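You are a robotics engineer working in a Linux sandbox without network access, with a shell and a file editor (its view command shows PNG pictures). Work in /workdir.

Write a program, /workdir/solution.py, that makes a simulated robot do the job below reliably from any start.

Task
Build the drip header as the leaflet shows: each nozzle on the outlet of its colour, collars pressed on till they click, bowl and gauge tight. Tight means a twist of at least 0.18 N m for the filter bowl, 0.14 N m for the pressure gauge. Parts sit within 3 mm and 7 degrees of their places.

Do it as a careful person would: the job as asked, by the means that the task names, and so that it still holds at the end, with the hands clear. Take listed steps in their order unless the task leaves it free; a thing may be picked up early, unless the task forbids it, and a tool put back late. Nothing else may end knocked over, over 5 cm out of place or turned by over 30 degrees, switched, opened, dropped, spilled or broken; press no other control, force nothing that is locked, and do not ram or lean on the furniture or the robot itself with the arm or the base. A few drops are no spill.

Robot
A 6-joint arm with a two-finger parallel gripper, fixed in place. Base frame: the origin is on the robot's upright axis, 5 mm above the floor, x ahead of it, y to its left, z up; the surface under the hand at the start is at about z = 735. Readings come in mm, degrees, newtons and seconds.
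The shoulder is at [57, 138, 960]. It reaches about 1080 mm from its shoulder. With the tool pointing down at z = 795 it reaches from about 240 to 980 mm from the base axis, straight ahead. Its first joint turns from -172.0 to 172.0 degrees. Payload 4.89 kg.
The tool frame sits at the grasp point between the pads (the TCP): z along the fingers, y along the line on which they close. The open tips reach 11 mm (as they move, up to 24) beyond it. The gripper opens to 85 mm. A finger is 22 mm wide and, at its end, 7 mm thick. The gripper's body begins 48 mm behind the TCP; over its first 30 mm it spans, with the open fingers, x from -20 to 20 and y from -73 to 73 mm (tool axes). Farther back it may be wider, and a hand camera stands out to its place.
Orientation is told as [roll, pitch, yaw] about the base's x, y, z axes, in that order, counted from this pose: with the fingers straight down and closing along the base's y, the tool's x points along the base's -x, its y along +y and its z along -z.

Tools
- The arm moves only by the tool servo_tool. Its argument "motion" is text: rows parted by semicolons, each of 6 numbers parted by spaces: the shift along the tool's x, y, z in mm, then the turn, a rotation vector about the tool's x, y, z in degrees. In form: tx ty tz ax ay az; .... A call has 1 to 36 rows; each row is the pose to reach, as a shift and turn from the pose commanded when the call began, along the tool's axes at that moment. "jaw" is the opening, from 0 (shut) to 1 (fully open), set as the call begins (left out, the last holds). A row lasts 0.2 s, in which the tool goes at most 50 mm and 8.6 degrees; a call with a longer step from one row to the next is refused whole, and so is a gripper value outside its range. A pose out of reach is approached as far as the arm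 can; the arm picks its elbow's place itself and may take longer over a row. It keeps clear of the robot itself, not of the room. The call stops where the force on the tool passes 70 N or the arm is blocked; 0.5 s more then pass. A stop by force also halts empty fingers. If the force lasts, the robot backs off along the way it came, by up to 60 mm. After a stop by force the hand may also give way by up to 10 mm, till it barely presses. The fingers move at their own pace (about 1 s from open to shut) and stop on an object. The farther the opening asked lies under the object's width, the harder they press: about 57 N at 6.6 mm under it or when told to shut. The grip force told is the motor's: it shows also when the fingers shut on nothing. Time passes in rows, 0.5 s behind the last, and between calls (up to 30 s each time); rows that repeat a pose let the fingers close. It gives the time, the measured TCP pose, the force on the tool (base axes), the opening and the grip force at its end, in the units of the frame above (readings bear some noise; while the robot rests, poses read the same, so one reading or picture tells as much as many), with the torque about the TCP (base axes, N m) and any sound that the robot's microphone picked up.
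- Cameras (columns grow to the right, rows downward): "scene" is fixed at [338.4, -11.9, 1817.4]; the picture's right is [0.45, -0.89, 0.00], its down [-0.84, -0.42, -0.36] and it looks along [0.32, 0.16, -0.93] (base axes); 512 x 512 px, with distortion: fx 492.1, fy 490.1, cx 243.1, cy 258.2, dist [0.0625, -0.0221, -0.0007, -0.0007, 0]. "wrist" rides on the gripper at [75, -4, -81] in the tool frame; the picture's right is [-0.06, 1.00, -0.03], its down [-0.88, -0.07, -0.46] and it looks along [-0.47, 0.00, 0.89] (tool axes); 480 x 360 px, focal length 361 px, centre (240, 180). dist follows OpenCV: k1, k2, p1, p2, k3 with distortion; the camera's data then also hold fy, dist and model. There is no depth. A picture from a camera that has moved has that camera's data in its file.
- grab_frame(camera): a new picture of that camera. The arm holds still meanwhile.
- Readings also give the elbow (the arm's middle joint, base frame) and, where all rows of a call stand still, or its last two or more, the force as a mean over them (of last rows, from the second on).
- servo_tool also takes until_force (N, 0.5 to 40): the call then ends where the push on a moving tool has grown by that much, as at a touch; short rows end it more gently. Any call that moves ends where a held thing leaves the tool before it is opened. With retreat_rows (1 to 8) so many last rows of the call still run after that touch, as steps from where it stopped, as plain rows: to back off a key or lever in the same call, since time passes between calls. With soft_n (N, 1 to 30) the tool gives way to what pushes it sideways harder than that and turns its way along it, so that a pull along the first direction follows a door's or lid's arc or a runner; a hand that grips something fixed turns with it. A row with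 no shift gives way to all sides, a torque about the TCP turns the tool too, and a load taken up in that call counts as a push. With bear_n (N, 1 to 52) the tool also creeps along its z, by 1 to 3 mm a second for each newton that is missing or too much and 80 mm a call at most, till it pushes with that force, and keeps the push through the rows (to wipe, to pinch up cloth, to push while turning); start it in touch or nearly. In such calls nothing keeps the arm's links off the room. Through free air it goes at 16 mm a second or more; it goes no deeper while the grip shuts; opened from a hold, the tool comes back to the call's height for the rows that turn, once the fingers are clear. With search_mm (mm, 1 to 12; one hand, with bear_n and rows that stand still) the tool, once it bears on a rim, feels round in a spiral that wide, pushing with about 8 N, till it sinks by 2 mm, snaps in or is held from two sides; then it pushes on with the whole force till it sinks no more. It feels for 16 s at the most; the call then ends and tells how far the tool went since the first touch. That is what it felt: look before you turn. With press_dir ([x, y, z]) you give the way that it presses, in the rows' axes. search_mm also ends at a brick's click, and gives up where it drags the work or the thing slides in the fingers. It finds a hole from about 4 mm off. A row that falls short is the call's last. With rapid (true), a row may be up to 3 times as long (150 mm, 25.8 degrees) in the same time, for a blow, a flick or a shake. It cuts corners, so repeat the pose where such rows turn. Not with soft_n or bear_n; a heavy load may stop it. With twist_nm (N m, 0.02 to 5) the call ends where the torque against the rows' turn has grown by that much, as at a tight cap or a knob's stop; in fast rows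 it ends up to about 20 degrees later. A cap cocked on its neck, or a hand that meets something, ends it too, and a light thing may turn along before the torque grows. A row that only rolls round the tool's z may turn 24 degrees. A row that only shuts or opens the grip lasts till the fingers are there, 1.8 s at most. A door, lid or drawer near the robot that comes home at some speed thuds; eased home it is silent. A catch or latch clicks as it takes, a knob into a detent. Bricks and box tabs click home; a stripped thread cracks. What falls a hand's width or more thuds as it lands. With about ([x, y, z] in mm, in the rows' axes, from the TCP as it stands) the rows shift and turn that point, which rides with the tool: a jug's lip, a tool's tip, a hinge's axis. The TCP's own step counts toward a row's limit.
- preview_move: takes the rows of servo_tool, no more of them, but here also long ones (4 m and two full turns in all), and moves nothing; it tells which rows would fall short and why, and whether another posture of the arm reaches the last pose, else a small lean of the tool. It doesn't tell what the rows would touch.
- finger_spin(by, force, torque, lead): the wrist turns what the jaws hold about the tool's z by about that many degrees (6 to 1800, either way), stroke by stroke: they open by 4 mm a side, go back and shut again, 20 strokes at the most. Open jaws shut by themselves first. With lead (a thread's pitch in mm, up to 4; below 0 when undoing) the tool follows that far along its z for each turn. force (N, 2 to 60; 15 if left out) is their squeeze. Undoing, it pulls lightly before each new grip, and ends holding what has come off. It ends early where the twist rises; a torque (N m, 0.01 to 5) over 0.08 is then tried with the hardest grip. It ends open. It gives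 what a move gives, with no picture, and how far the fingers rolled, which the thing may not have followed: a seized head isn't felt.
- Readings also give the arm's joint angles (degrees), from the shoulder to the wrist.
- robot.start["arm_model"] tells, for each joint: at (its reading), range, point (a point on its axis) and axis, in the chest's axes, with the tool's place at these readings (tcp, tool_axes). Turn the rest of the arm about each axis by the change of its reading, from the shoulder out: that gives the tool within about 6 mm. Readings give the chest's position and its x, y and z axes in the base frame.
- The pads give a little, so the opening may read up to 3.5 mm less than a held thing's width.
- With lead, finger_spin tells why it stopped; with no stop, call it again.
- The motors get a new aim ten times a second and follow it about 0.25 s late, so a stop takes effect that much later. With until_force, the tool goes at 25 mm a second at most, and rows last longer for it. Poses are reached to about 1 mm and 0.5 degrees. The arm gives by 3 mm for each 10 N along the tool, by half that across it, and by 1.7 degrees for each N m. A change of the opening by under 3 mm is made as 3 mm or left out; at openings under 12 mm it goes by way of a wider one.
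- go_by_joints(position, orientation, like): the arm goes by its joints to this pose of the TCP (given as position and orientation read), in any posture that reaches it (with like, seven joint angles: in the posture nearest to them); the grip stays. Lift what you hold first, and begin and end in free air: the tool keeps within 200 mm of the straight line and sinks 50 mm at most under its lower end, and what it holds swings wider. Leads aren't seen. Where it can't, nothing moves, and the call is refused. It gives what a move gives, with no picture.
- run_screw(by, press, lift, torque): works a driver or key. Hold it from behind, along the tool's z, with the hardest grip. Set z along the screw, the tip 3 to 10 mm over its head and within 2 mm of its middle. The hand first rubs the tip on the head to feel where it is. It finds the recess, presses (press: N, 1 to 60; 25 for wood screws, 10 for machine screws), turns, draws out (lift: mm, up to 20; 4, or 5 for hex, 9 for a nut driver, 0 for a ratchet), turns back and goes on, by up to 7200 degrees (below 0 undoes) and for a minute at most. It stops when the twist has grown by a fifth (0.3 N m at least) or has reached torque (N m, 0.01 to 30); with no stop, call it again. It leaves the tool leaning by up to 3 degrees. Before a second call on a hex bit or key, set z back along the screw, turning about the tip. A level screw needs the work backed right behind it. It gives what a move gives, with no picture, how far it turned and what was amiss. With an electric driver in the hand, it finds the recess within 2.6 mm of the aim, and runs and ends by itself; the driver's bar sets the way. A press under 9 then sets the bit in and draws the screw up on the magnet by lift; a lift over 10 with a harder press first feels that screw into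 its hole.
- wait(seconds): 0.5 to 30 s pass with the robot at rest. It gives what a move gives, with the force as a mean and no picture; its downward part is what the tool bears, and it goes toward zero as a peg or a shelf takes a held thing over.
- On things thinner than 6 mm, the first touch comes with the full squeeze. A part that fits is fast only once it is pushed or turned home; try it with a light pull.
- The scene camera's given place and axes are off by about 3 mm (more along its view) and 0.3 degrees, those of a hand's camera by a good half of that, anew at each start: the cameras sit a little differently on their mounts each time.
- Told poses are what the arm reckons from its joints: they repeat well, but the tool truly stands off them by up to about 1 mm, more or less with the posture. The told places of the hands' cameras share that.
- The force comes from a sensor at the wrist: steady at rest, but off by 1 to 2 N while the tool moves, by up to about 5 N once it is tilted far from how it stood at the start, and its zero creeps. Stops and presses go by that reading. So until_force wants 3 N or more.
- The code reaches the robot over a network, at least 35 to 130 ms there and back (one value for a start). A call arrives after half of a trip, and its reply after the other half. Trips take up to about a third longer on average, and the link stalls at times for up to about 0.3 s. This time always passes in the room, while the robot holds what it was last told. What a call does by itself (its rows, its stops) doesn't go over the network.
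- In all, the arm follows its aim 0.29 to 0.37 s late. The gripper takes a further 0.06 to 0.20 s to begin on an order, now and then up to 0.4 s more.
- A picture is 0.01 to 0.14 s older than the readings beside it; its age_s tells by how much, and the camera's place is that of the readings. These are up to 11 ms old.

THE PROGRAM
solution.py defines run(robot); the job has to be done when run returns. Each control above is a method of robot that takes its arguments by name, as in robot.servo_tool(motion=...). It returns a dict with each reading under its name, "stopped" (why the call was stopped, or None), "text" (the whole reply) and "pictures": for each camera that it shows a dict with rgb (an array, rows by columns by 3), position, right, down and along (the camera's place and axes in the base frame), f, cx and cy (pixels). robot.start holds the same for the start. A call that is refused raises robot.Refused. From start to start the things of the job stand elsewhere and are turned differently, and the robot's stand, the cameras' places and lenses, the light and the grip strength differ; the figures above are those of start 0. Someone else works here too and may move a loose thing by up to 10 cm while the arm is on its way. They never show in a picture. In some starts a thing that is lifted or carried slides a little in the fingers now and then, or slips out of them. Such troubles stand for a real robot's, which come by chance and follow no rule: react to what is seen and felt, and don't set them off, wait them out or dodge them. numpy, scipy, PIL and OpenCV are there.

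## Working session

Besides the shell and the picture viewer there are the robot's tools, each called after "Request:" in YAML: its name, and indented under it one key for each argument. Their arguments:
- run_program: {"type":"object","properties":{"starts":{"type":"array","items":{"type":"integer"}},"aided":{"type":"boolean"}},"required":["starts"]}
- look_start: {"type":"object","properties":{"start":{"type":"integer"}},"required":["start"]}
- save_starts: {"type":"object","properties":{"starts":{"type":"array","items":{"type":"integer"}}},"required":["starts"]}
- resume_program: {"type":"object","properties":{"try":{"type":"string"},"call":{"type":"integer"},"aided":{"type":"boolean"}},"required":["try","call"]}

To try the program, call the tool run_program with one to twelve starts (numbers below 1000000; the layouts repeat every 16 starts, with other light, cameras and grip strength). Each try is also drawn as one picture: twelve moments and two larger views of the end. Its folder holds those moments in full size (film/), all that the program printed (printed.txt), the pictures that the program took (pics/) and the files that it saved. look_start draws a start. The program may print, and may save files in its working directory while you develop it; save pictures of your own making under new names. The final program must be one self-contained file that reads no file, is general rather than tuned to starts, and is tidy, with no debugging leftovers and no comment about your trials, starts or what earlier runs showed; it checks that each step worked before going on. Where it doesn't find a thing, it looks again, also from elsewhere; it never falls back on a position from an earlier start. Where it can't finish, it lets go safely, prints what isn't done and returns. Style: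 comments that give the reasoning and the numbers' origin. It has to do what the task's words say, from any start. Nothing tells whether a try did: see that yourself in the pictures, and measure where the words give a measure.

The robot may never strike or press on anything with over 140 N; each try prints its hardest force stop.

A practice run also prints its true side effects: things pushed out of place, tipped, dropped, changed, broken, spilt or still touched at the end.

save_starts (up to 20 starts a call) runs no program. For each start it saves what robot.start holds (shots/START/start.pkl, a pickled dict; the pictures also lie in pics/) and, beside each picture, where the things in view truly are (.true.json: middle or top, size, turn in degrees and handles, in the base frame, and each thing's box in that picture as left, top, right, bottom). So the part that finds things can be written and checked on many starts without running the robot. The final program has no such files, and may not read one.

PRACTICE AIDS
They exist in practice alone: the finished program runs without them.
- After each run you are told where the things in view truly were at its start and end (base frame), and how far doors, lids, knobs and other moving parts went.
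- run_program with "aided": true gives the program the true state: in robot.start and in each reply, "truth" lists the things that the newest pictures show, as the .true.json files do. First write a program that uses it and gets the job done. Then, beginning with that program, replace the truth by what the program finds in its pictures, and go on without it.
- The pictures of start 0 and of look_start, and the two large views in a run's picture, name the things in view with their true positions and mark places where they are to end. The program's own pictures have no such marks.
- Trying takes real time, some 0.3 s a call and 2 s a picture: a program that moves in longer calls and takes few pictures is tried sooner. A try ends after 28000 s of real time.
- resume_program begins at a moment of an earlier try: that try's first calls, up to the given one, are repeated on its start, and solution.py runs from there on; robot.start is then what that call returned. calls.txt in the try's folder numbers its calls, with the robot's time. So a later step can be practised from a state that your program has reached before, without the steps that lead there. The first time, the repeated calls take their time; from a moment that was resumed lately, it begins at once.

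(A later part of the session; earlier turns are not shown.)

```bash
cd /workdir && cat src/j_job.py
```

```text
# --------------------------------------------------------------------------
# Building the header
# --------------------------------------------------------------------------

# Heights of a part's underside above the board, found by touch: where it meets what it goes over or into
# (mouth), where it comes to rest unforced (rest), and where it is home (seat). `tight` is the task's twist.
Step = namedtuple("Step", "name kind x mouth rest seat tight", defaults=[None])

STEPS = [  # in the leaflet's order
    Step("filter cartridge", "cartridge", FILTER_X, SPIGOT_TOP, 60.5, 60.2),
    Step("filter bowl", "bowl", FILTER_X, 121.0, 53.3, 48.2, 0.18),
    Step("pressure gauge", "gauge", GAUGE_X, STUD_TOP, 57.2, 52.3, 0.14),
    *(Step(f"strainer in the {c} outlet", "strainer", x, OUTLET_TOP, 44.4, 44.4) for c, x in OUTLET_X.items()),
    *(Step(f"{c} nozzle", f"{c} nozzle", x, 74.4, 66.2, 66.2) for c, x in OUTLET_X.items()),
    *(Step(f"collar on the {c} outlet", "collar", x, 114.2, 65.1, 58.3) for c, x in OUTLET_X.items()),
]
HOVER = 14.0       # over the mouth, for the picture that lines the part up
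SLACK = 1.8        # by which a height may miss and still count as reached; touch and pictures are good to 1 mm
OVERTIGHTEN = 1.4  # margin on the task's twist, for the thread's own friction and the sensor's noise
ATTEMPTS = 8       # for each step


class Fitter:
    def __init__(self, handler):
        self.handler, self.scout, self.arm, self.world = handler, handler.scout, handler.arm, handler.world

    def part_at(self, step, height):
        return Body(SHAPES[step.kind], Pose(self.world.on_header(step.x, height)), self.world.scale)

    def width(self, kind):
        return 2 * SHAPES[kind].walls[0][0] * self.world.scale

    def height(self, point):
        return (point[2] - self.world.board_z) / self.world.scale

    def hand_over(self, step, tips, gap, yaw):
        """Pose of the upright hand on a step's axis, with its fingertips at this height."""
        R = turn(EZ, yaw) @ self.world.header.R @ FINGERS_DOWN
        return Pose(self.world.on_header(step.x, tips) + tip_reach(gap) * EZ, R)

    def free_yaws(self, step, tips, gap, yaws):
        obstacles = self.scout.obstacles([body for body in self.world.assembly + self.world.unchecked
                                          if apart(body.centre, self.world.on_header(step.x, 0)) < 5])
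        return [yaw for yaw in yaws if all(
            obstacles.clearance(self.hand_over(step, tips + up, gap, yaw), hand_boxes(gap, padded=True), 2) >= 2
            for up in (0, 40, 90))]

    def stroke(self, step):
        """Yaw against the header at which to put a part on, and how far the hand can turn clockwise from there."""
        tips, gap = step.seat + TOP_GRIP[step.kind.split()[-1]], self.width(step.kind) + 8
        if not step.tight:  # jaws across the pipe, camera on the side where nothing has been fitted yet
            free = self.free_yaws(step, tips, gap, (180, 195, 165, 210, 150, 0, 15, -15))
            if free:
                return free[0], 0
        free = {yaw % 360 for yaw in self.free_yaws(step, tips, gap, range(0, 360, 5))}
        for length in range(160, 39, -10):
            for first in sorted(free, key=lambda yaw: abs(yaw - 180)):
                if all((first - turned) % 360 in free for turned in range(0, length + 1, 5)):
                    return first, length
        raise Trouble("there is no room for the hand at the header")

    def line_up(self, step):
        """Brings the held part plumb over its place, by a picture that shows both."""
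        arm, yaw = self.arm, self.stroke(step)[0]

        def pose(height):
            R = self.hand_over(step, 0, arm.gap, yaw).R
            R = swing(R @ arm.held.pose.axis, EZ) @ R
            return Pose(self.world.on_header(step.x, height) - R @ arm.held.pose.p, R)

        for _ in range(3):
            arm.travel(pose(step.mouth + HOVER), self.scout.obstacles())
            view = arm.view()
            slid = self.handler.has_slid(view)
            if angle(arm.held.pose.axis, -EZ) > 6 or abs(arm.held.centre[0]) > 3:
                raise Trouble(f"the {step.kind} sits askew in the fingers")
            if not slid:
                break
        if not self.scout.track_header(step.x, [view], (2.5, 1.5, 1, 0.8), [arm.load]):
            raise Trouble("the header is not where it was seen")
        arm.settle(pose(step.mouth + HOVER))

    def lower(self, step):
        """Lowers the held part till it rests, or as far as the fingertips may go with it."""
        arm, scale = self.arm, self.world.scale
        goal = step.rest
        if step.kind == "strainer":  # it goes deeper into the outlet than the fingers can follow
            goal = max(goal, OUTLET_TOP + 4 - (arm.held.pose.p[2] - tip_reach(arm.gap)) / scale)

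        def left():
            return (self.height(arm.load.pose.p) - goal) * scale

        for _ in range(4):
            arm.sink(left() + 2)
            if not self.handler.holding():
                raise Trouble(f"the {step.kind} has left the fingers")
            # Caught on a rim: its chamfer takes a miss of a millimetre under a light push, the spiral a larger one.
            caught = left()
            for search in ({}, {"search_mm": 3}):
                if left() > max(SLACK, caught - 2):
                    arm.stay(5, bear_n=8, **search)
            if left() <= SLACK:
                return
            if left() > caught - 2:
                break
            arm.ease_off()
        short = left()
        arm.ease_off()
        arm.withdraw((step.mouth + HOVER - self.height(arm.load.pose.p)) * scale * EZ)
        raise Trouble(f"the {step.kind} stopped {short:.0f} mm short of its place")

    def reach(self, step, pose):
        """Takes the open hand to a pose on the step's axis."""
        arm = self.arm
        if apart(arm.pose.p, pose.p) > 6:
            arm.jaw(self.width(step.kind) + 8)
            arm.travel(pose.shifted(APPROACH * EZ), self.scout.obstacles())
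        if arm.feel(pose):
            raise Trouble(f"the fingers touched something on their way to the {step.kind}")
        arm.settle(pose)

    def screw(self, step):
        """Runs the part down its thread, stroke by stroke, and tightens it."""
        arm, handler, width = self.arm, self.handler, self.width(step.kind)
        yaw, length = self.stroke(step)
        start = self.hand_over(step, step.seat + TOP_GRIP[step.kind], width, yaw)

        def take_anew():
            """Gives the torque that the sensor reads with the fingers free."""
            handler.let_go(width + 8)
            arm.line(start)
            arm.settle(start)
            zero = arm.reply["torque"][2]
            handler.shut_on(width)
            return zero

        if not handler.holding():
            self.reach(step, start)
            handler.shut_on(width)
        stroke = [(0, 0, 0, 0, 0, turned) for turned in range(5, length + 1, 5)]  # slowly: a stop comes 0.3 s late
        for _ in range(math.ceil(1800 / length)):  # the threads take about three turns
            if arm.rows(stroke, bear_n=8, twist_nm=0.08)["stopped"] and self.tighten(step.tight * OVERTIGHTEN, take_anew()):
                return
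            take_anew()
        raise Trouble(f"the {step.kind} turns without getting tight")

    def tighten(self, wanted, zero):
        """Turns on till the twist, read at rest, is there; tells whether it came within 40 degrees.

        Bearing down keeps the loose header from turning along. At the thread's end only the arm
        gives, by 1.7 degrees for each N m, so steps of half a degree overshoot by 0.3 N m at most.
        """
        arm = self.arm
        arm.jaw(0)
        arm.stay(4, bear_n=16)
        return any(all(arm.rows([(0, 0, 0, 0, 0, degrees)])["torque"][2] - zero >= wanted for degrees in (0.5, 0))
                   for _ in range(80))

    def press(self, step, top):
        """Presses a strainer or collar home with the fingertips, which unlike a grip can't slip."""
        arm, scale = self.arm, self.world.scale
        collar = step.kind == "collar"
        gap = self.width("red nozzle") + 5 if collar else 0  # astride the nozzle, or shut
        above = self.hand_over(step, top + 8, gap, self.stroke(step)[0])
        self.reach(step, above)
        arm.jaw(gap)

        def left():
            return (self.height(arm.pose.p - tip_reach(gap) * EZ) - step.seat - SHAPES[step.kind].height) * scale

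        if not arm.sink(left() + 5):
            raise Trouble(f"the fingertips felt no {step.kind}")
        for push in (20, 35, 45, 52) if collar else (8, 16, 30):  # a click may take up to 49 N
            arm.stay(6, bear_n=push)
            if "snap" in arm.reply["text"] or (left() < SLACK and not collar):
                break
        short = left()
        self.handler.let_go(gap + 8 if collar else 0)
        if short > SLACK:
            raise Trouble(f"the {step.kind} stays {short:.0f} mm short of its seat")

    def find_on_header(self, step):
        """The step's part, if pictures show it on its axis at any height."""
        shape = SHAPES[step.kind]
        views = self.scout.view_header(step.x, step.seat + shape.middle)
        others = self.world.assembly
        guess = max((self.part_at(step, height) for height in np.arange(step.seat, step.mouth + 1, 1.0)),
                    key=lambda part: edge_agreement([part], views, others)[0] * colour_agreement(part, views, others))
        part = fit_body(guess, views, (1.5, 1, 0.8), shift=1.0, lean=2.0, others=others)
        if edge_agreement([part], views, others)[0] > FAIR_MATCH[step.kind] and colour_agreement(part, views, others) > 0.3:
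            return part
        return None

    def put_on(self, step, part):
        """Gets the part to rest in its place, unless it already does; gives it as it sits there."""
        handler, world = self.handler, self.world
        if part and (self.height(part.pose.p) < step.rest + SLACK
                     or not handler.planner([part]).grasp(part, lambda slant: slant == 0)):
            return part
        world.loose += [part] if part else []
        handler.fetch(step.kind, part)
        self.line_up(step)
        self.lower(step)
        part, self.arm.held = self.arm.load, None  # from here on it belongs to the header and must not be lifted
        return part

    def fasten(self, step, part):
        if step.tight:
            self.screw(step)
        if self.handler.holding():
            self.handler.let_go(self.width(step.kind) + 8)
        if step.kind in ("strainer", "collar"):
            self.press(step, self.height(part.at(part.shape.height)))
        self.handler.free_hand()

    def check(self, step):
        part, place = self.find_on_header(step), self.part_at(step, step.seat)
        if part is None:
            raise Trouble(f"the {step.kind} is not to be seen in its place")
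        miss = np.linalg.norm(part.centre - place.centre)
        if miss > 2.5 or part.tilt > 6:  # a little under the task's 3 mm and 7 degrees
            raise Trouble(f"the {step.kind} sits {miss:.1f} mm and {part.tilt:.0f} degrees off its place")
        self.world.fitted.append(place)

    def fit(self, step):
        world = self.world
        for attempt in range(ATTEMPTS):
            try:
                self.handler.free_hand()
                part, world.unchecked = self.find_on_header(step) if attempt else None, []
                world.unchecked = [self.put_on(step, part)]
                self.fasten(step, world.unchecked[0])
                return self.check(step)
            except Trouble as trouble:
                print(f"{step.name}: {trouble}")
        raise Trouble(f"gave up after {ATTEMPTS} attempts")


def run(robot):
    scout, to_do = Scout(Arm(robot)), list(STEPS)
    try:
        scout.survey()
        fitter = Fitter(Handler(scout))
        try:
            while to_do:
                fitter.fit(to_do[0])
                to_do.pop(0)
        finally:
            fitter.handler.free_hand()
            scout.look(scout.world.on_header(0, 50), 420, bearing(scout.world.header.R[:, 1]), 35)
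    except Trouble as trouble:
        print(f"Stopped: {trouble}")
    print("Not done: " + ", ".join(step.name for step in to_do) if to_do else "The header is built.")
```

```bash
cd /workdir && cat src/f_arm.py
```

```text
# --------------------------------------------------------------------------
# Moving the arm
# --------------------------------------------------------------------------

ROW_MM, ROW_DEGREES = 45.0, 8.0  # a little under what servo_tool allows in one row
FREE_AIR = 15.0  # clearance at which the arm may go at full speed


class Arm:
    """The robot's controls, in terms of poses."""

    def __init__(self, robot):
        self.robot, self.kinematics = robot, Kinematics(robot.start)
        self._note(robot.start)
        self.mount = self.pose.inverse() * camera_pose(robot.start["pictures"]["wrist"])
        self.correction = Pose()  # the camera's true place in its told frame
        self.grey = 140.0         # the board's colour; a middle grey till it has been seen
        self.held = None          # the part in the fingers, as a body in the tool's frame
        self.idle_force = self.force  # what the sensor read when the tool was last in free air

    def _note(self, reply):
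        self.reply, self.pose = reply, told_pose(reply)
        self.force, self.gap = np.array(reply["force"], float), reply["finger_gap"]
        return reply

    @property
    def joints(self):
        return np.delete(self.reply["joint angles"], 2)  # the third reading is a place holder

    @property
    def load(self):
        """The held part in the base frame."""
        return self.held.moved(self.pose)

    def boxes(self):
        """The hand and what it holds."""
        if self.held is None:
            return hand_boxes(self.gap)
        return np.vstack([hand_boxes(self.gap), [[self.held.rims().min(0), self.held.rims().max(0)]]])

    def rows(self, rows, **options):
        motion = "; ".join(" ".join(f"{v:.2f}" for v in row) for row in rows)
        try:
            return self._note(self.robot.servo_tool(motion=motion, **options))
        except self.robot.Refused as refusal:
            raise Trouble(f"a move was refused: {refusal}") from refusal

    def follow(self, poses, **options):
        """One row for each pose; returns why the arm was stopped, or None."""
        for first in range(0, len(poses), 20):  # 20 rows turn less than 180 degrees
            rows = [[*self.pose.local(pose.p), *self.pose.rotation_to(pose)] for pose in poses[first:first + 20]]
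            if self.rows(rows, **options)["stopped"]:
                return self.reply["stopped"]
        return None

    def line(self, goal, step=ROW_MM, **options):
        """Straight to the goal, `step` mm a row."""
        count = math.ceil(max(np.linalg.norm(goal.p - self.pose.p) / step,
                              np.linalg.norm(self.pose.rotation_to(goal)) / ROW_DEGREES, 1))
        return self.follow([self.pose.toward(goal, (i + 1) / count) for i in range(count)] + [goal], **options)

    def settle(self, goal):
        """Takes out what it can of a move's miss; the motors' aim changes in steps of a millimetre."""
        for _ in range(2):
            miss = (goal.p - self.pose.p) * [1, 1, 0]
            if np.abs(miss).max() > 0.6:
                self.line(self.pose.shifted(np.sign(miss) * (np.abs(miss) > 0.6) * (np.abs(miss) - 0.2)))

    def feel(self, goal, step=4.0, force=6.0):
        """Straight to the goal, but no farther than a touch; tells whether there was one."""
        return bool(self.line(goal, step, until_force=force))

    def sink(self, depth, step=2.0, force=5.0):
        return self.feel(self.pose.shifted(-depth * EZ), step, force)

    def stay(self, count, **options):
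        return self.rows([np.zeros(6)] * count, **options)

    def ease_off(self):
        """Takes the push off the tool: the arm is sprung by 0.3 mm for each newton."""
        for _ in range(4):
            push = self.force[2] - self.idle_force[2]
            if push > 2.5:
                self.line(self.pose.shifted(0.3 * push * EZ))

    def jaw(self, gap):
        self.stay(1, jaw=float(np.clip(gap / FULL_GAP, 0, 1)))

    def view(self):
        picture = self.robot.grab_frame(camera="wrist")["pictures"]["wrist"]
        return View(picture, self.mount, self.gap, self.correction, self.grey)

    def looking_at(self, point, distance, azimuth, slant):
        """Tool pose that has the camera look at a point, toward an azimuth and `slant` degrees off the plumb."""
        along = heading(azimuth) * math.sin(math.radians(slant)) - EZ * math.cos(math.radians(slant))
        right = heading(azimuth + 90)
        return Pose(point - distance * along, np.column_stack([right, cross(along, right), along])) * self.mount.inverse()

    def _leg(self, start, start_joints, goal, step):
        """Poses on a straight line, turned the way the joints allow; None if it leaves the arm's reach."""
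        solved = self.kinematics.solve(goal, margin=1.5)
        if solved is None:
            return None
        change = solved[0] - start_joints

        def pose_at(share):
            return Pose(start.p + share * (goal.p - start.p), self.kinematics.forward(start_joints + share * change).R)

        marks = [pose_at(share) for share in np.linspace(0, 1, 9)]
        turning = 8 * max(np.linalg.norm(a.rotation_to(b)) for a, b in zip(marks, marks[1:]))
        count = math.ceil(max(np.linalg.norm(goal.p - start.p) / step, 1.05 * turning / ROW_DEGREES, 1))
        poses = [pose_at((i + 1) / count) for i in range(count)]
        solutions = [self.kinematics.solve(pose, margin=1.0) for pose in poses]
        if any(s is None for s in solutions) or \
                np.abs(np.diff([start_joints] + [s[0] for s in solutions], axis=0)).max() > 45:
            return None
        return poses

    def _raised(self, pose, z, pull):
        inward = unit((self.kinematics.foot - pose.p) * [1, 1, 0])
        return pose.shifted((z - pose.p[2]) * EZ + pull * inward)

    def route(self, goal, obstacles):
        """Rows to the goal, or None: straight if that is in free air, else slowly up, across and slowly down."""
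        start, boxes = self.pose, self.boxes()
        corners = box_corners(boxes).reshape(-1, 3)

        def room(pose):
            return obstacles.clearance(pose, boxes, FREE_AIR, margin=0) if obstacles else FREE_AIR

        def across(pose):  # above all loose parts, since they may have been moved
            return room(pose) >= FREE_AIR and (not obstacles or pose(corners)[:, 2].min() > obstacles.world.parts_top)

        def way_at(end):
            least = room(end)
            return (ROW_MM if least >= FREE_AIR else 12), lambda pose: room(pose) >= min(least - 0.5, 5)

        leave, cruise, arrive = way_at(start), (ROW_MM, across), way_at(goal)
        top = max(start.p[2], goal.p[2])
        plans = [[(goal, *cruise)]] + [
            [(self._raised(start, top + lift, out), *leave), (self._raised(goal, top + lift, back), *cruise), (goal, *arrive)]
            for out, back in sorted(itertools.product((0, 50, 130), repeat=2), key=sum)
            for lift in (0, 25, 55, 90, 140, 200)]
        for plan in plans:
            if not all(across(stop) for stop, _, _ in plan[:2]):
                continue
            poses, here, joints = [], start, self.joints
            for stop, step, safe in plan:
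                leg = self._leg(here, joints, stop, step)
                if not leg or not all(safe(b) and safe(a.toward(b, 0.5)) for a, b in zip([here] + leg, leg)):
                    break
                poses += leg + [stop]  # the repeated row keeps the arm from cutting the corner
                here, joints = stop, self.kinematics.solve(stop, margin=0)[0]
            else:
                return poses
        return None

    def go(self, poses):
        if poses is None:
            raise Trouble("there is no clear way for the arm")
        if self.follow(poses):
            raise Trouble(f"the arm was stopped on its way: {self.reply['stopped']}")
        self.idle_force = self.force

    def travel(self, goal, obstacles):
        self.go(self.route(goal, obstacles))

    def withdraw(self, by):
        """Slowly straight out from among things."""
        count = math.ceil(np.linalg.norm(by) / 10)
        self.go([self.pose.shifted(by * min(i + 1, count) / count) for i in range(count + 1)])
```

```bash
cd /workdir && cat src/i_handle.py
```

```text
# --------------------------------------------------------------------------
# Taking parts and setting them down
# --------------------------------------------------------------------------

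SQUEEZE = 3.5  # mm under a part's width: about 20 N, the lightest grip that these jaws have


class Handler:
    def __init__(self, scout):
        self.scout, self.arm, self.world = scout, scout.arm, scout.world
        self.width = 0.0  # of what the fingers were last shut on

    def planner(self, without=()):
        return Planner(self.world, self.arm.kinematics, without)

    def holding(self):
        """Empty fingers reach the opening asked; a part that lies askew keeps them wider than its width."""
        return -SQUEEZE + 1 < self.arm.gap - self.width < 2

    def shut_on(self, width):
        self.width = width
        self.arm.jaw(width - SQUEEZE)
        if not self.holding():
            raise Trouble(f"the fingers closed to {self.arm.gap:.1f} mm, not on a part {width:.1f} mm wide")

    def let_go(self, opening):
        self.arm.ease_off()
        self.arm.jaw(opening)
        self.arm.held = None

    def pick(self, body, grasp):
        arm, world = self.arm, self.world
        others = [other for other in world.loose + world.assembly if other is not body]
        arm.jaw(grasp.opening)
        arm.travel(grasp.tool.shifted(APPROACH * grasp.way), self.scout.obstacles())

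        # A last look: the part may have been moved meanwhile, and this picture shares the grasp's error of posture.
        view = arm.view()
        motion = fit_slide([body], body.centre, [view], (2.5, 1.5, 0.8), others)
        part = grasp.body.moved(motion)
        if apart(part.centre, body.centre) > 3 or edge_agreement([part], [view], others)[0] < 0.7 * FAIR_MATCH[body.kind]:
            self.scout.misses.append(body.centre)
            raise Trouble(f"the {body.kind} is not where it was seen")
        shift = part.centre - body.centre
        part, goal = grasp.body.moved(Pose(shift)), grasp.tool.shifted(shift)
        arm.settle(goal.shifted(APPROACH * grasp.way))
        try:
            if arm.feel(arm.pose.shifted(grasp.way * ((goal.p - arm.pose.p) @ grasp.way)), step=3):
                raise Trouble(f"the fingers touched something on their way to the {body.kind}")
            self.shut_on(grasp.grip.width)
        except Trouble:
            self.scout.misses.append(body.centre)
            self.let_go(grasp.opening)
            arm.withdraw(APPROACH * grasp.way)
            raise

        # The jaws have centred and squared the part. If it stood, its height and tilt are beyond doubt.
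        pose = arm.pose.inverse() * part.pose
        centre, axis = arm.pose.local(part.centre) * [1, 0, 1], unit(pose.axis * [1, 0, 1])
        squared = Pose(centre - axis * part.shape.middle * part.scale, frame_about(axis, cross(EY, axis)))
        doubt = 0.001 if body.tilt < 1 else 1.0
        part = fit_body(part.placed(arm.pose * squared), [arm.view()], (2, 1.2, 0.8), shift=(0.5, 0.5, 0.3 * doubt),
                        lean=(0.001, doubt), others=others)
        arm.held = part.moved(arm.pose.inverse())
        world.loose.remove(body)
        arm.withdraw(APPROACH * grasp.way)

    def has_slid(self, view):
        """Looks at the part in the fingers and notes its new place if it has moved in them."""
        arm, part = self.arm, self.arm.load
        if not self.holding():
            raise Trouble(f"the {part.kind} has left the fingers")
        fits = [fit_body(part.moved(Pose(-drop * EZ)), [view], shift=(1.0, 0.1, 3.0), lean=(0.001, 5.0))
                for drop in (0, 4, 8, 12)]
        best = max(fits, key=lambda fit: edge_agreement([fit], [view])[0])
        # One picture tells little about depth, so only what shows across the line of sight counts.
        shown = max(np.linalg.norm(cross(best.at(end) - part.at(end), unit(part.at(end) - view.eye)))
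                    for end in (0, part.shape.height))
        if shown < 1 or edge_agreement([best], [view])[0] < edge_agreement([part], [view])[0] + 0.1:
            return False
        arm.held = best.moved(arm.pose.inverse())
        return True

    def _placing(self, tilt):
        """Where to set the held part down; one that is to lie is laid so that it can be stood up from there."""
        held, planner = self.arm.held, self.planner()
        poses = list(itertools.islice(planner.placings(held, tilt), 1 if tilt == 0 else 40))
        useful = (pose for pose in poses[::3] if tilt == 0 or planner.next_move(held.moved(pose), last_resort=False))
        return next(itertools.chain(useful, poses), None)

    def set_down(self, tilt):
        """Sets the held part on a free spot, at this tilt if the grip allows it."""
        arm = self.arm
        for _ in range(3):
            tilts = [tilt] + [other for other in arm.held.shape.rests if other not in (tilt, RIM_TILT)]
            pose = next(filter(None, map(self._placing, tilts)), None)
            if pose is None:
                raise Trouble(f"there is no free spot for the {arm.held.kind}")
            arm.travel(pose.shifted(25 * EZ), self.scout.obstacles())
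            if not self.has_slid(arm.view()):
                break
        arm.sink(30, force=4)
        part = arm.load
        self.let_go(2 * part.shape.radius * part.scale + 12)
        self.world.loose.insert(0, part)
        arm.withdraw(APPROACH * EZ)
        return part

    def make_room(self, body):
        """Takes the nearest neighbour that can be gripped away to a free spot."""
        neighbours = [other for other in self.world.loose if other is not body and apart(other.centre, body.centre) < 120]
        for other in sorted(neighbours, key=lambda other: apart(other.centre, body.centre)):
            if self.planner([other]).next_move(other):
                other = self.scout.confirm(other)
                move = other and self.planner([other]).next_move(other)
                if move:
                    self.pick(other, move[0])
                    self.set_down(move[1] or 0)
                return
        self.scout.misses.append(body.centre)
        raise Trouble(f"the fingers can't get at the {body.kind}")

    def fetch(self, kind, body=None):
        """Ends with a part of this kind (this very one, if given) in a top grip."""
        for _ in range(6):
            body = body or self.scout.locate(kind)
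            move = self.planner([body]).next_move(body)
            if move is None:
                body = self.make_room(body)
                continue
            grasp, tilt = move
            self.pick(body, grasp)
            if tilt is None:
                return
            body = self.scout.confirm(self.set_down(tilt))
        raise Trouble(f"the {kind} could not be stood up")

    def free_hand(self):
        """After a mishap: gets the hand empty and into free air."""
        arm = self.arm
        if arm.held and self.holding():
            arm.ease_off()
            self.set_down(0)
        elif arm.held:
            kind, below = arm.held.kind, arm.load.centre
            arm.held = None
            arm.stay(10)  # two seconds for the part to come to rest
            below[2] = self.world.floor(below)
            self.world.loose.insert(0, Body(SHAPES[kind], Pose(below), self.world.scale))
            self.scout.confirm(self.world.loose[0])
        else:
            self.let_go(self.width + 8 if self.holding() else arm.gap)  # it may still grip a part that is screwed on
            if arm.pose.p[2] < self.world.board_z + 170 and arm.kinematics.solve(arm.pose.shifted(APPROACH * EZ)):
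                arm.withdraw(APPROACH * EZ)
```

```bash
cd /workdir && cat src/h_scout.py src/d_world.py
```

```text
# --------------------------------------------------------------------------
# Looking about
# --------------------------------------------------------------------------

HEADER_MATCH = 0.3  # black on black in the hand's shadow, the header's outline still matches by about 0.5
CLOSE, WIDE = 70.0, 160.0  # radii of a look at a part, and of a search for one that was moved or dropped


def apart(a, b):
    """Level distance."""
    return np.linalg.norm((a - b)[..., :2], axis=-1)


class Scout:
    """Takes the wrist camera round and keeps the world up to date."""

    def __init__(self, arm):
        self.arm, self.world = arm, None
        self.misses = []  # places where a grasp came to nothing

    def obstacles(self, without=()):
        """None before the table has been surveyed; till then the hand stays high."""
        return self.world and Obstacles(self.world, self.arm.kinematics, without)

    def look(self, point, distance, azimuth, slant, unlike=()):
        """A picture of the point from about this side, with a free line of sight that differs from the `unlike` views'."""
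        arm, obstacles = self.arm, self.obstacles()
        screens = [body for body in self.world.loose + self.world.assembly
                   if apart(body.centre, point) > body.shape.radius] if self.world else []
        changes = itertools.product(range(-120, 121, 10), range(-21, 36, 7), (0, 60))
        for aside, lower, farther in sorted(changes, key=lambda change: np.abs(change) @ [1, 2, 1]):
            pose = arm.looking_at(point, distance + farther, azimuth + aside, slant + lower)
            eye = pose(arm.mount.p)
            if arm.kinematics.solve(pose) is None or any(angle(eye - point, view.eye - point) < 22 for view in unlike) \
                    or obstacles and obstacles.clearance(pose, hand_boxes(FULL_GAP), FREE_AIR) < FREE_AIR \
                    or any(body.hides(point[None], eye)[0] for body in screens):
                continue
            poses = arm.route(pose, obstacles)
            if poses:
                arm.go(poses)
                if arm.gap < FULL_GAP - 3:
                    arm.jaw(FULL_GAP)
                return arm.view()
        raise Trouble(f"there is no place from which to look at {point.round()}")

    def two_looks(self, point, distance, azimuth, slant=28):
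        first = self.look(point, distance, azimuth - 40, slant)
        return [first, self.look(point, distance, azimuth + 40, slant, [first])]

    def _spot_header(self, board_z):
        """Rough poses and scales of the header, from a sweep high over the table."""
        for direction in (20, 40, 0, 60, -20, -45):
            found = find_header(self.look(620 * heading(direction) + board_z * EZ, 500, direction + 15, 10), board_z)
            if found:
                yield found

    def _measure_header(self):
        sides = (75, 90, 28), (75, 0, 28), (-110, 0, 28), (-100, 90, 5), (-60, 90, 50), (-100, 180, 28), (20, 180, 28)
        for pose, scale in self._spot_header(BOARD_Z_GUESS):
            views = [self.look(pose([x, 0, 40]), 280, bearing(pose.R[:, 0]) + azimuth, slant) for x, azimuth, slant in sides]
            pose, scale, correction = calibrate(views, pose, scale)
            if all(edge_agreement(header_bodies(pose, scale).values(), [view])[0] > GOOD_MATCH for view in views):
                self.arm.correction, self.arm.grey = correction, board_colour(views, pose)
                return World(pose, scale)
        raise Trouble("the header was not found")

    def _sweep(self, frame, rows, azimuth):
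        """Overlapping pictures along the table, for each (y, slant) of the rows."""
        return [self.look(frame([x * (-1) ** i, y, 0]), 350, bearing(frame.R[:, 0]) + azimuth, slant)
                for i, (y, slant) in enumerate(rows) for x in range(-420, 421, 140)]

    def survey(self):
        world = self._measure_header()
        views = self._sweep(world.frame, [(-70, 12), (110, 22)], 90)
        world.board = find_board(views, world.frame)
        world.leaflet = find_leaflet(views, world)
        world.loose = find_parts(views, world, lambda spots: apart(spots, world.frame.p) >= 0)
        self.world = world

    def search_table(self, azimuth):
        world = self.world
        views = self._sweep(world.frame, [(-170, 10), (0, 8), (150, 15)], azimuth)
        world.loose = find_parts(views, world, lambda spots: apart(spots, world.frame.p) >= 0)

    def inspect(self, point, radius):
        """Finds the parts round a point from two sides; gives them and notes them in the world."""
        world = self.world
        views = self.two_looks(point, 130 + 1.3 * radius, bearing(point))
        known = [body for body in world.loose if apart(body.centre, point) > radius]
        found = find_parts(views, world, lambda spots: apart(spots, point) < radius, known)
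        for i, body in enumerate(found):
            body = body.reversed() if body.shape.reversible and body.tilt > 90 else body
            if body.tilt < 10:  # the board's rim, the lowest step there is, tilts a collar by 14 degrees or more
                upright = body.placed(Pose(body.centre - EZ * body.shape.middle * body.scale))
                body = fit_body(upright, views, (1.5, 1, 0.8), shift=1.0, lean=0.001,
                                others=[*world.assembly, *found[:i], *found[i + 1:]])
            found[i] = body
        # A neighbour that was hidden this time is kept as it was last seen.
        world.loose = found + [old for old in world.loose if not any(old.overlaps(body) for body in found)]
        return found

    def confirm(self, guess):
        """The part as a close look shows it; None if it is no longer about there."""
        world = self.world
        world.loose.remove(guess)
        same = [body for body in self.inspect(guess.centre, CLOSE)
                if body.kind == guess.kind and apart(body.centre, guess.centre) < 30]
        if not same and sum(body.kind == guess.kind for body in world.loose + world.fitted) < KIT[guess.kind]:
            self.inspect(guess.centre, WIDE)
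        return min(same, key=lambda body: apart(body.centre, guess.centre), default=None)

    def locate(self, kind):
        """A loose part of this kind, freshly measured."""
        searches = [60, 120]  # azimuths from which to go over the whole table again

        def trouble(body):
            return sum(apart(body.centre, miss) < 15 for miss in self.misses), 30 < body.tilt < 150

        for _ in range(12):
            guesses = [body for body in self.world.loose if body.kind == kind]
            if guesses:
                body = self.confirm(min(guesses, key=trouble))
                if body:
                    return body
            elif searches:
                self.search_table(searches.pop())
        raise Trouble(f"no loose {kind} is to be seen")

    def track_header(self, x, views, reaches, others=()):
        """Follows a small slide of the header; tells whether the pictures show it there."""
        world = self.world
        motion = fit_slide(world.assembly, world.on_header(x, 0), views, reaches, others)
        moved = [body.moved(motion) for body in world.assembly]
        seen = all(edge_agreement(moved, [view], others)[0] > HEADER_MATCH for view in views)
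        if seen:
            world.move_header(motion * world.header)
        return seen

    def view_header(self, x, z):
        """Two pictures of a place on the header, which is looked for anew if it has been moved."""
        world = self.world
        for pose, _ in itertools.chain([(world.header, None)], self._spot_header(world.board_z)):
            world.move_header(Pose([*pose.p[:2], world.board_z], pose.R))
            views = self.two_looks(world.on_header(x, z), 240, bearing(pose.R[:, 1]), 35)
            if self.track_header(x, views, (7, 5, 3, 2, 1.2, 0.8)):
                return views
        raise Trouble("the header was not found again")


# --------------------------------------------------------------------------
# What the arm has to keep clear of
# --------------------------------------------------------------------------

BOARD_THICKNESS = 8.5
TABLE_HALF_LENGTH = 600.0  # from the header's middle; a taller bench with jars stands beyond the inlet end
LEAFLET_WIDTH, LEAFLET_HEIGHT, LEAFLET_LEAN = 420.0, 297.0, 27.0  # an A3 sheet on a stand


def lattice(*ranges, step):
    axes = [np.linspace(low, high, int(math.ceil((high - low) / step)) + 1) for low, high in ranges]
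    return np.stack(np.meshgrid(*axes), -1).reshape(-1, len(axes))


def box_distances(boxes, points):
    """Signed distance of each point (columns) from each box (rows)."""
    outside = np.maximum(boxes[:, None, 0] - points, points - boxes[:, None, 1])
    return np.linalg.norm(np.maximum(outside, 0), axis=2) + np.minimum(outside.max(2), 0)


class World:
    """The table top, the board, the header, the leaflet and the parts."""

    def __init__(self, header, scale):
        self.frame = header   # where the header was found; board and table lie square with that
        self.header = header  # where it is now: it stands loose on the board
        self.scale = scale
        self.pieces = header_bodies(header, scale)
        self.board = None     # (least x, least y), (greatest x, greatest y) in the frame
        self.leaflet = None   # pose of the middle of the sheet's lower edge, x along that edge
        self.loose = []       # parts lying about
        self.fitted = []      # parts that have been seen in their places on the header
        self.unchecked = []   # the part that has just been put there

    def move_header(self, pose):
        self.fitted = [body.moved(pose * self.header.inverse()) for body in self.fitted]
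        self.header, self.pieces = pose, header_bodies(pose, self.scale)

    def on_header(self, x, z):
        return self.header(np.array([x, 0, z]) * self.scale)

    @property
    def assembly(self):
        return [*self.pieces.values(), *self.fitted]

    @property
    def board_z(self):
        return self.frame.p[2]

    @property
    def parts_top(self):
        """A height that clears any loose part, wherever on the board it may be put."""
        return self.board_z + 8 + max((np.ptp(body.rims()[:, 2]) for body in self.loose), default=0)

    def over_board(self, points):
        """How far points lie inside the board's rim, seen from above."""
        flat = self.frame.local(points)[..., :2]
        return np.minimum(flat - self.board[0], self.board[1] - flat).min(-1)

    def over_plate(self, points):
        return (np.abs(self.header.local(points)[..., :2] / self.scale - [5, 0]) < [201, 41]).all(-1)

    def floor(self, points):
        """Height of what lies beneath: table, board or the header's plate."""
        return self.board_z + np.where(self.over_plate(points), PLATE_TOP * self.scale,
                                       -BOARD_THICKNESS * (self.over_board(points) < 0))

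    def likelihood(self, body):
        """1 for a pose in which the part can rest by itself; less if it floats, sinks in or leans on nothing."""
        rims = body.rims()
        floor = self.floor(rims)
        natural = np.ptp(floor) > 0 or any(abs(body.tilt - tilt) < 6 for tilt in body.shape.rests if tilt != RIM_TILT)
        return (1.0 if natural else 0.7) * (1.0 if abs((rims[:, 2] - floor).min()) < 3 else 0.7)

    def spots(self, step):
        """Places all over the table where a part could rest; at the board's rim, on both levels."""
        spots = self.frame(lattice((15 - TABLE_HALF_LENGTH, TABLE_HALF_LENGTH - 15), (-290, 330), (0, 0), step=step))
        x, y, _ = self.leaflet.local(spots).T
        under_pipe = self.over_plate(spots) & (np.abs(self.header.local(spots)[:, 1]) < 20 * self.scale)
        spots = spots[((np.abs(x) > LEAFLET_WIDTH / 2) | (y < -4)) & ~under_pipe]
        inside, plate = self.over_board(spots), self.over_plate(spots)
        return np.vstack([spots[plate] + EZ * PLATE_TOP * self.scale, spots[~plate & (inside > -4)],
                          spots[inside < 8] - EZ * BOARD_THICKNESS])

    def furniture(self):
        """Surface points of all that has no Shape."""
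        (x0, y0), (x1, y1) = self.board
        rim = [lattice(xs, ys, (0, 0), step=4)
               for xs, ys in (((x0, x1), (y0, y0)), ((x0, x1), (y1, y1)), ((x0, x0), (y0, y1)), ((x1, x1), (y0, y1)))]
        bench = lattice((-TABLE_HALF_LENGTH - 5,) * 2, (-400, 500), (0, 100), step=12)
        jars = lattice((-TABLE_HALF_LENGTH - 35,) * 2, (-400, 500), (100, 380), step=15)
        plate = lattice((-196, 206), (-41, 41), (PLATE_TOP, PLATE_TOP), step=5)
        inlet = lattice((-207, -183), (-17, 17), (12, 44), step=5)
        filter_foot = lattice((FILTER_X - 22, FILTER_X + 22), (-22, 22), (10, 40), step=7)
        across = -LEAFLET_WIDTH / 2 - 8, LEAFLET_WIDTH / 2 + 8  # 8 mm more, for the error of its place
        sheet = lattice(across, (0, LEAFLET_HEIGHT + 8), (8, 8), step=12) @ turn(EX, 90 - LEAFLET_LEAN).T
        stand = lattice(across, (0, 200), (10, 10), step=12)
        return [self.frame(np.vstack([*rim, bench, jars])), self.leaflet(np.vstack([sheet, stand])),
                self.header(np.vstack([plate, inlet, filter_foot]) * self.scale)]


class Obstacles:
    """Surface points of everything but the named parts, bundled so that far bundles can be skipped."""

    def __init__(self, world, kinematics, without=()):
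        self.world, self.kinematics = world, kinematics
        bodies = [body for body in world.loose + world.assembly + world.unchecked if body not in without]
        points = np.vstack(world.furniture() + [body.points() for body in bodies])
        cells = np.floor(points / 36).astype(np.int64) @ [1, 1000, 1000000]
        order = np.argsort(cells)
        self.bundles = np.split(points[order], np.flatnonzero(np.diff(cells[order])) + 1)
        self.centres = np.array([(b.min(0) + b.max(0)) / 2 for b in self.bundles])
        self.radii = np.array([np.linalg.norm(b - c, axis=1).max() for b, c in zip(self.bundles, self.centres)])

    def hand_clearance(self, pose, boxes, enough):
        """Least distance of the boxes from the room; counted only up to `enough`."""
        corners = pose(box_corners(boxes).reshape(-1, 3))
        least = min(enough, (corners[:, 2] - self.world.floor(corners)).min())
        if least < -15:
            return least
        near = np.flatnonzero(np.linalg.norm(self.centres - pose(-70 * EZ), axis=1) < 230)
        close = box_distances(boxes, pose.local(self.centres[near])) - self.radii[near] < least
        if close.any():
            points = np.vstack([self.bundles[i] for i in near[close.any(0)]])
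            least = min(least, box_distances(boxes[close.any(1)], pose.local(points)).min())
        return least

    def arm_clearance(self, joints):
        """Least distance of forearm and wrist from the room; their housings fit in 65 mm round the joints."""
        elbow, first, second, centre = joints
        spine = np.array([elbow + share * (first - elbow) for share in (0.5, 0.7, 0.85, 1)] +
                         [(first + second) / 2, second, (second + centre) / 2, centre])
        apart = np.linalg.norm(spine[:, None] - self.centres, axis=2) - self.radii
        return min(apart.min(), spine[:, 2].min() - self.world.board_z - 10) - 65

    def clearance(self, pose, boxes, enough, margin=4.0):
        """Least distance of the robot from the room, or -inf out of reach."""
        solved = self.kinematics.solve(pose, margin)
        if solved is None:
            return -math.inf
        return self.hand_clearance(pose, boxes, min(enough, self.arm_clearance(solved[1])))
```

```bash
cd /workdir && cat src/c_vision.py; cat t_log.py; cat rp.py
```

```text
# --------------------------------------------------------------------------
# Pictures, and fitting shapes to their edges
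# --------------------------------------------------------------------------

def camera_pose(picture):
    axes = np.column_stack([picture["right"], picture["down"], picture["along"]])
    return Pose(picture["position"], Rotation.from_matrix(axes).as_matrix())


def ramp(x, zero, one):
    return np.clip((x - zero) / (one - zero), 0, 1)


# Hue, its tolerance (degrees) and least saturation, once the grey board is made neutral.
# Wood has the warm hues too, but stays under a saturation of 0.45.
TINTS = {"red": (3, 11, 0.50), "orange": (23, 9, 0.55), "yellow": (42, 9, 0.53), "brass": (37, 13, 0.50),
         "green": (122, 38, 0.20), "blue": (221, 22, 0.28)}


class View:
    """A wrist picture with its camera's place; `grey` is the colour that the board has in this light."""

    def __init__(self, picture, mount, gap, correction=Pose(), grey=140.0):
        self.grey = np.float32(grey)
        self.told = camera_pose(picture)
        self.camera = self.told * correction
        self.f = picture["f"]
        self.middle = np.array([picture["cx"], picture["cy"]]) - 0.5  # array index of the optical axis
        self.rgb = cv2.GaussianBlur(picture["rgb"].astype(np.float32), (0, 0), 0.7)
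        self.free = np.zeros(self.rgb.shape[:2], np.uint8)  # 1 where the fingers aren't in the way
        self.free[2:-2, 2:-2] = 1
        for corners in box_corners(hand_boxes(gap)[:8]):
            # Only near the palm do the links reach in between the pads.
            corners[:, 1] += np.sign(corners[:, 1].sum()) * 10 * ((np.abs(corners[:, 1]) < gap / 2) & (corners[:, 2] > -50))
            seen = (mount * correction).local(corners)
            seen[:, 2] = np.maximum(seen[:, 2], 5)
            hull = cv2.convexHull(np.round(self.f * seen[:, :2] / seen[:, 2:] + self.middle).astype(np.int32))
            cv2.fillConvexPoly(self.free, hull, 0)
            cv2.polylines(self.free, [hull], True, 0, 9)
        self.maps = {}

    @property
    def eye(self):
        return self.camera.p

    def project(self, points, camera=None):
        seen = (camera or self.camera).local(points)
        return self.f * seen[..., :2] / np.maximum(seen[..., 2:], 1.0) + self.middle

    def on_level(self, pixels, z):
        """Where the sight lines of these pixels meet a level plane."""
        flat = (np.asarray(pixels, float) - self.middle) / self.f
        way = np.concatenate([flat, np.ones(flat.shape[:-1] + (1,))], -1) @ self.camera.R.T
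        return self.eye + way * (z - self.eye[2]) / np.minimum(way[..., 2:], -1e-3)

    def read(self, image, pixels):
        """Nearest-pixel values; beyond the picture, those of its border."""
        cols = np.clip((pixels[..., 0] + 0.5).astype(int), 0, image.shape[1] - 1)
        rows = np.clip((pixels[..., 1] + 0.5).astype(int), 0, image.shape[0] - 1)
        return image[rows, cols]

    def shows(self, points):
        return self.read(self.free, self.project(points)) > 0

    def normals(self, points, tangents):
        """Pixels of edge points and the edge's normal there."""
        pixels = self.project(points)
        along = self.project(points + 0.1 * tangents) - pixels
        along /= np.linalg.norm(along, axis=1, keepdims=True) + 1e-9
        return pixels, along[:, ::-1] * [1, -1]

    def material(self, name):
        """How much each pixel looks like this material, from 0 to 1."""
        if name not in self.maps:
            hue, saturation, value = cv2.split(cv2.cvtColor(self.rgb / self.grey, cv2.COLOR_RGB2HSV))
            if name in TINTS:
                middle, tolerance, least = TINTS[name]
                off = np.abs((hue - middle + 180) % 360 - 180)
                match = ramp(off, 1.4 * tolerance, 0.7 * tolerance) * ramp(saturation, least - 0.06, least + 0.06)
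            else:
                match = ramp(saturation, 0.27, 0.17) * {"white": ramp(value, 0.85, 1.25), "grey": 1,
                                                        "black": ramp(value, 0.85, 0.6)}[name]
            self.maps[name] = match * self.free
        return self.maps[name]

    def clutter(self, blur):
        """Density of edges that run in several directions: high on parts, low on grain and straight rims."""
        if ("clutter", blur) not in self.maps:
            strength = cv2.GaussianBlur(np.linalg.norm(self.edges(0), axis=2), (0, 0), blur)
            self.maps["clutter", blur] = strength - np.linalg.norm(self.edges(blur), axis=2)
        return self.maps["clutter", blur]

    def edges(self, blur):
        """Edge direction (as a doubled angle) times a strength that saturates at 1.

        Saturation makes a faint grey-on-grey rim count as much as a bright one, while soft
        shadows (some 3 grey levels per pixel) and the picture's grain count for little.
        """
        if ("edges", blur) not in self.maps:
            if blur:
                field = cv2.GaussianBlur(self.edges(0), (0, 0), blur)
            else:
                gx, gy = (cv2.Sobel(self.rgb, cv2.CV_32F, *order, scale=1 / 8) for order in ((1, 0), (0, 1)))
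                xx, xy, yy = (gx * gx).mean(2), (gx * gy).mean(2), (gy * gy).mean(2)
                faint = 3.0 ** 2 + 7 * np.median(xx + yy)
                field = np.dstack([xx - yy, 2 * xy]) * (self.free / (xx + yy + faint))[..., None]
            self.maps["edges", blur] = field
        return self.maps["edges", blur]

    def snap(self, pixels, normals, reach):
        """Offset along each normal to the strongest edge within reach (pixels), and that edge's weight."""
        steps = np.arange(-math.ceil(reach) - 1, math.ceil(reach) + 1.1, 0.5)
        sideways = normals[:, None, ::-1] * [1, -1]
        line = pixels[:, None] + steps[:, None] * normals[:, None]
        strip = sum(cv2.remap(self.rgb, (line + k * sideways).astype(np.float32), None, cv2.INTER_LINEAR,
                              borderMode=cv2.BORDER_REPLICATE) for k in (-1, 0, 1)) / 3
        slope = np.sqrt(((strip[:, 2:] - strip[:, :-2]) ** 2).mean(2))
        left, mid, right, steps = slope[:, :-2], slope[:, 1:-1], slope[:, 2:], steps[2:-2]
        merit = ((mid >= left) & (mid > right)) * np.sqrt(mid) * np.exp(-(steps / reach) ** 2)
        pick = np.arange(len(pixels)), merit.argmax(1)
        bend = np.minimum(left[pick] - 2 * mid[pick] + right[pick], -1e-6)
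        offset = steps[pick[1]] + np.clip(0.25 * (left[pick] - right[pick]) / bend, -0.25, 0.25)
        return offset, (merit[pick] > 0) * mid[pick] ** 2 / (mid[pick] ** 2 + 6.0 ** 2)


def in_sight(view, points, body, others):
    """Which of the body's points are neither out of the picture nor behind another body."""
    keep = view.shows(points)
    way = unit(view.eye - body.centre)
    for other in others:
        aside = np.linalg.norm(cross(other.centre - body.centre, way))
        if other is not body and keep.any() and aside < 1.3 * (body.span + other.span):
            keep[keep] = ~other.hides(points[keep], view.eye)
    return keep


def visible_edges(view, body, others=()):
    points, tangents = body.outline(view.eye)[:2]
    keep = in_sight(view, points, body, others)
    return points[keep], tangents[keep]


def fit_edges(model, start, spread, views, reaches, others=()):
    """Adjusts parameters until the model's edges lie on the pictures' edges.

    model(parameters) gives (bodies, cameras): the bodies to fit and a camera pose for each
    view. `spread` is how far each parameter may be expected from `start`; `reaches` lists
    the search width in mm for each round.
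    """
    start, spread = np.array(start, float), np.array(spread, float)
    x = np.zeros(len(start))  # in units of the spread
    for reach in reaches:
        bodies, cameras = model(start + x * spread)
        nudged = [model(start + (x + 1e-3 * step) * spread) for step in np.eye(len(x))]
        rows, misses, weights, widths = [], [], [], []
        for i, (view, camera) in enumerate(zip(views, cameras)):
            view.camera = camera
            for j, body in enumerate(bodies):
                points, tangents = visible_edges(view, body, [*bodies, *others])
                if len(points) < 4:
                    continue
                pixels, normals = view.normals(points, tangents)
                width = max(1.5, reach * view.f / np.linalg.norm(body.centre - view.eye))
                miss, weight = view.snap(pixels, normals, width)
                own = body.pose.local(points) / body.scale
                rows.append(np.column_stack([
                    ((view.project(moved[j].pose(own * moved[j].scale), eyes[i]) - pixels) * normals).sum(1) / 1e-3
                    for moved, eyes in nudged]))
                misses.append(miss)
                weights.append(weight)
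                widths.append(np.full(len(miss), 0.35 * width))
        if not rows:
            break
        J, miss, weight, width = np.vstack(rows), *map(np.concatenate, (misses, weights, widths))
        step = np.zeros(len(x))
        for loosen in (3.0, 1.5, 1.0):  # Cauchy weights, so that wrong edges fade out
            w = weight / (1 + ((miss - J @ step) / (loosen * width)) ** 2)
            step = np.linalg.solve(J.T @ (w[:, None] * J) + np.eye(len(x)), J.T @ (w * miss) - x)
        x += step
    result = start + x * spread
    for view, camera in zip(views, model(result)[1]):
        view.camera = camera
    return result


def fit_body(body, views, reaches=(3, 2, 1.2, 0.8), shift=6.0, lean=10.0, others=()):
    """The body moved and tilted onto its edges.

    `shift` (mm) and `lean` (degrees) say how sure the guess is, as one number or one for each of the body's axes.
    """
    centre, R = body.centre, body.pose.R

    def model(x):
        turned = R @ turn_vector((x[3], x[4], 0))
        pose = Pose(centre + R @ x[:3] - turned[:, 2] * body.shape.middle * body.scale, turned)
        return [body.placed(pose)], [view.camera for view in views]

    spread = [*np.broadcast_to(shift, 3), *np.broadcast_to(lean, 2)]
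    return model(fit_edges(model, np.zeros(5), spread, views, reaches, others))[0][0]


def fit_slide(bodies, pivot, views, reaches, others=()):
    """The level shift and turn about a pivot that bring bodies at rest onto their edges."""

    def motion(x):
        return Pose(pivot + [x[0], x[1], 0], turn(EZ, x[2])) * Pose(-pivot)

    def model(x):
        return [body.moved(motion(x)) for body in bodies], [view.camera for view in views]

    return motion(fit_edges(model, np.zeros(3), (3, 3, 2), views, reaches, others))


def doubled(normals):
    return np.column_stack([normals[:, 0] ** 2 - normals[:, 1] ** 2, 2 * normals[:, 0] * normals[:, 1]])


def edge_agreement(bodies, views, others=()):
    """Match of the bodies' outline with the pictures' edges (1 is perfect, 0 chance), and its length.

    A few parallel lines fit half of any outline, so the stretches that run across the
    best matching direction are averaged apart, and both groups have to match.
    """
    total, count = np.zeros(2), np.zeros(2)
    for view in views:
        points, tangents = map(np.vstack, zip(*(visible_edges(view, body, [*bodies, *others]) for body in bodies)))
        if len(points):
            pixels, normals = view.normals(points, tangents)
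            direction = doubled(normals)
            match = (view.read(view.edges(0), pixels) * direction).sum(1)
            across = (direction @ (match @ direction) < 0).astype(int)
            total += np.bincount(across, match, 2)
            count += np.bincount(across, minlength=2)
    return math.sqrt(np.maximum(total / (count + 5), 0).prod()), count.sum() / len(views)


def colour_agreement(body, views, others=()):
    """How well the body's materials show; the worst one counts, unless hardly any of it is in sight."""
    matches = {}
    for view in views:
        skin, material = body.outline(view.eye)[2:]
        keep = in_sight(view, skin, body, others)
        for name in set(material[keep]):
            pixels = view.project(skin[keep & (material == name)])
            matches.setdefault(name, []).extend(view.read(view.material(name), pixels))
    total = sum(map(len, matches.values()))
    return min((np.mean(match) for match in matches.values() if len(match) > 0.08 * total), default=0.0)


# ---------------- development recorder (not part of the final program) ----------------
import pickle as _pk, time as _tm, sys as _sys, traceback as _tb
_run = run
class _Rec:
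    def __init__(s, robot):
        s.r, s.Refused, s.start, s.rec, s.n, s.f = robot, robot.Refused, robot.start, [], 0, open('log.txt', 'w')
        s.rec.append(('start', {}, s.strip(robot.start)))
    def strip(s, d):
        d = dict(d); d['pictures'] = {k: {a: b for a, b in p.items() if a != 'rgb'} for k, p in d.get('pictures', {}).items()}
        return d
    def __getattr__(s, name):
        def f(**k):
            d = getattr(s.r, name)(**k); s.n += 1
            s.rec.append((name, k, s.strip(d)))
            fr, st = _sys._getframe(1), []
            while fr and fr.f_code.co_name != 'run':
                st.append(fr.f_code.co_name); fr = fr.f_back
            st = '/'.join(x for x in st[::-1] if x not in ('rows', 'follow', 'fit', 'attempt', '<listcomp>', 'go', 'line'))
            if name == 'grab_frame':
                s.last = d; print(s.n, 'PIC', st, file=s.f)
            else:
                heard = [l for l in d['text'].split('\n') if 'heard' in l]
                print(s.n, st, {a: round(b, 2) for a, b in k.items() if a != 'motion'} or '', 't', d['time'], d['position'], 'F', d['force'], 'Tz', d['torque'][2], 'gap', d['finger_gap'], d['gripper_force'], (d['stopped'] or '')[:70], *heard, file=s.f)
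            s.f.flush()
            return d
        return f
def run(robot):
    np.set_printoptions(precision=2, suppress=True, linewidth=170)
    r = _Rec(robot); t = _tm.time()
    import builtins
    def pr(*a, **k):
        if 'file' not in k: builtins.print('##', *a, file=r.f); builtins.print(r.n, *a)
        else: builtins.print(*a, **k)
    globals()['print'] = pr
    try: _run(r)
    except Exception: pr(_tb.format_exc()[-900:])
    finally:
        _pk.dump(r.rec, open('rec.pkl', 'wb')); pr('real', round(_tm.time() - t), 'cpu', round(_tm.process_time()))
"""Replay of a recorded try. R=Replay('runs/014_start10'); R.run(upto) runs that try's own solution.py on the recorded replies
and stops before call upto+1; R.m = its module, R.scout/R.arm/R.world/R.fitter its objects; R.view(n) = View of call n; R.truth(n)."""
import pickle,cv2,numpy as np,importlib.util,glob,sys,gc,os
np.set_printoptions(precision=2,suppress=True,linewidth=170)
class Stop(BaseException): pass
class Replay:
    class Refused(Exception): pass
    def __init__(s,d,code=None):
        s.d=d=glob.glob(f'/workdir/runs/{d}*')[0] if not os.path.isdir(d) else d
        s.rec=pickle.load(open(d+'/rec.pkl','rb'))
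        src=open(code or d+'/solution.py').read().split('# ---------------- development recorder')[0]
        import types; s.m=types.ModuleType('solm'); sys.modules['solm']=s.m; exec(compile(src,'solm','exec'),s.m.__dict__)
        s.start=s.reply(0); s.n=0; s.views={}
        for c in ('Arm','Scout','Handler','Fitter'):
            def wrap(c):
                K=getattr(s.m,c); o=K.__init__
                def init(self,*a,**k): setattr(s,c.lower(),self); o(self,*a,**k)
                K.__init__=init
            wrap(c)
        ov=s.m.Arm.view
        def view(self):
            v=ov(self); v.n=s.n; s.views[s.n]=v
            for k in [k for k in s.views if k<s.n-120]: del s.views[k]
            return v
        s.m.Arm.view=view
    def hook(s,cls,name,after):
        K=getattr(s.m,cls) if cls else s.m; o=getattr(K,name)
        def f(*a,**k):
            r=o(*a,**k); after(r,*a,**k); return r
        setattr(K,name,f)
    @property
    def world(s): return s.scout.world
    def reply(s,n):
        if not hasattr(s,"files"): s.files=dict(zip([i for i,r in enumerate(s.rec) if "wrist" in r[2]["pictures"]],sorted(glob.glob(s.d+"/pics/*_wrist.png"),key=lambda f:int(os.path.basename(f).split("_")[0]))))
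        d=dict(s.rec[n][2]); d['pictures']={k:dict(p,rgb=cv2.imread(s.files[n].replace("wrist",k))[:,:,::-1].copy()) for k,p in d['pictures'].items()}
        return d
    def truth(s,n,word=''): return [t for t in s.rec[n][2].get('truth',[]) if word in t['name']]
    def call(s,name):
        if s.n>=s.upto or s.n+1>=len(s.rec): raise Stop
        s.n+=1
        if s.rec[s.n][0]!=name: print('DIVERGED at',s.n); raise Stop
        return s.reply(s.n)
    def servo_tool(s,**k): return s.call('servo_tool')
    def grab_frame(s,**k): return s.call('grab_frame')
    def run(s,upto=1e9,quiet=True):
        s.upto=upto
        def stop(*a): raise Stop
        if quiet: s.m.print=lambda *a,**k:None
        try: s.m.run(s)
        except Stop: pass
        return s
    def draw(s,view,bodies,k=2,others=(),box=None,col=(255,0,255)):
        im=cv2.resize(np.clip(view.rgb[:,:,::-1],0,255).astype(np.uint8),None,fx=k,fy=k,interpolation=cv2.INTER_CUBIC)
        im[cv2.resize(view.free,None,fx=k,fy=k,interpolation=0)==0]//=np.array([1,2,1],np.uint8)
        for b in bodies:
            P,_=s.m.visible_edges(view,b,[*bodies,*others])
            for u in (view.project(P)+.5)*k-.5: cv2.circle(im,tuple(int(round(x)) for x in u),1,col,-1)
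        if box is not None:
            c,w=box; u=((view.project(c)+.5)*k).astype(int); w=int(w*k)
            im=np.pad(im,((2*w,2*w),(2*w,2*w),(0,0))); u=np.clip(u,-w,np.array(im.shape[1::-1])-3*w)+2*w; im=im[u[1]-w:u[1]+w,u[0]-w:u[0]+w]
        return im[::-1,::-1].copy()
def grid(ims,cols,size=None):
    if size: ims=[cv2.resize(i,(size,size),interpolation=cv2.INTER_AREA) for i in ims]
    ims=list(ims)
    while len(ims)%cols: ims.append(ims[0]*0)
    return np.vstack([np.hstack(ims[i:i+cols]) for i in range(0,len(ims),cols)])
```

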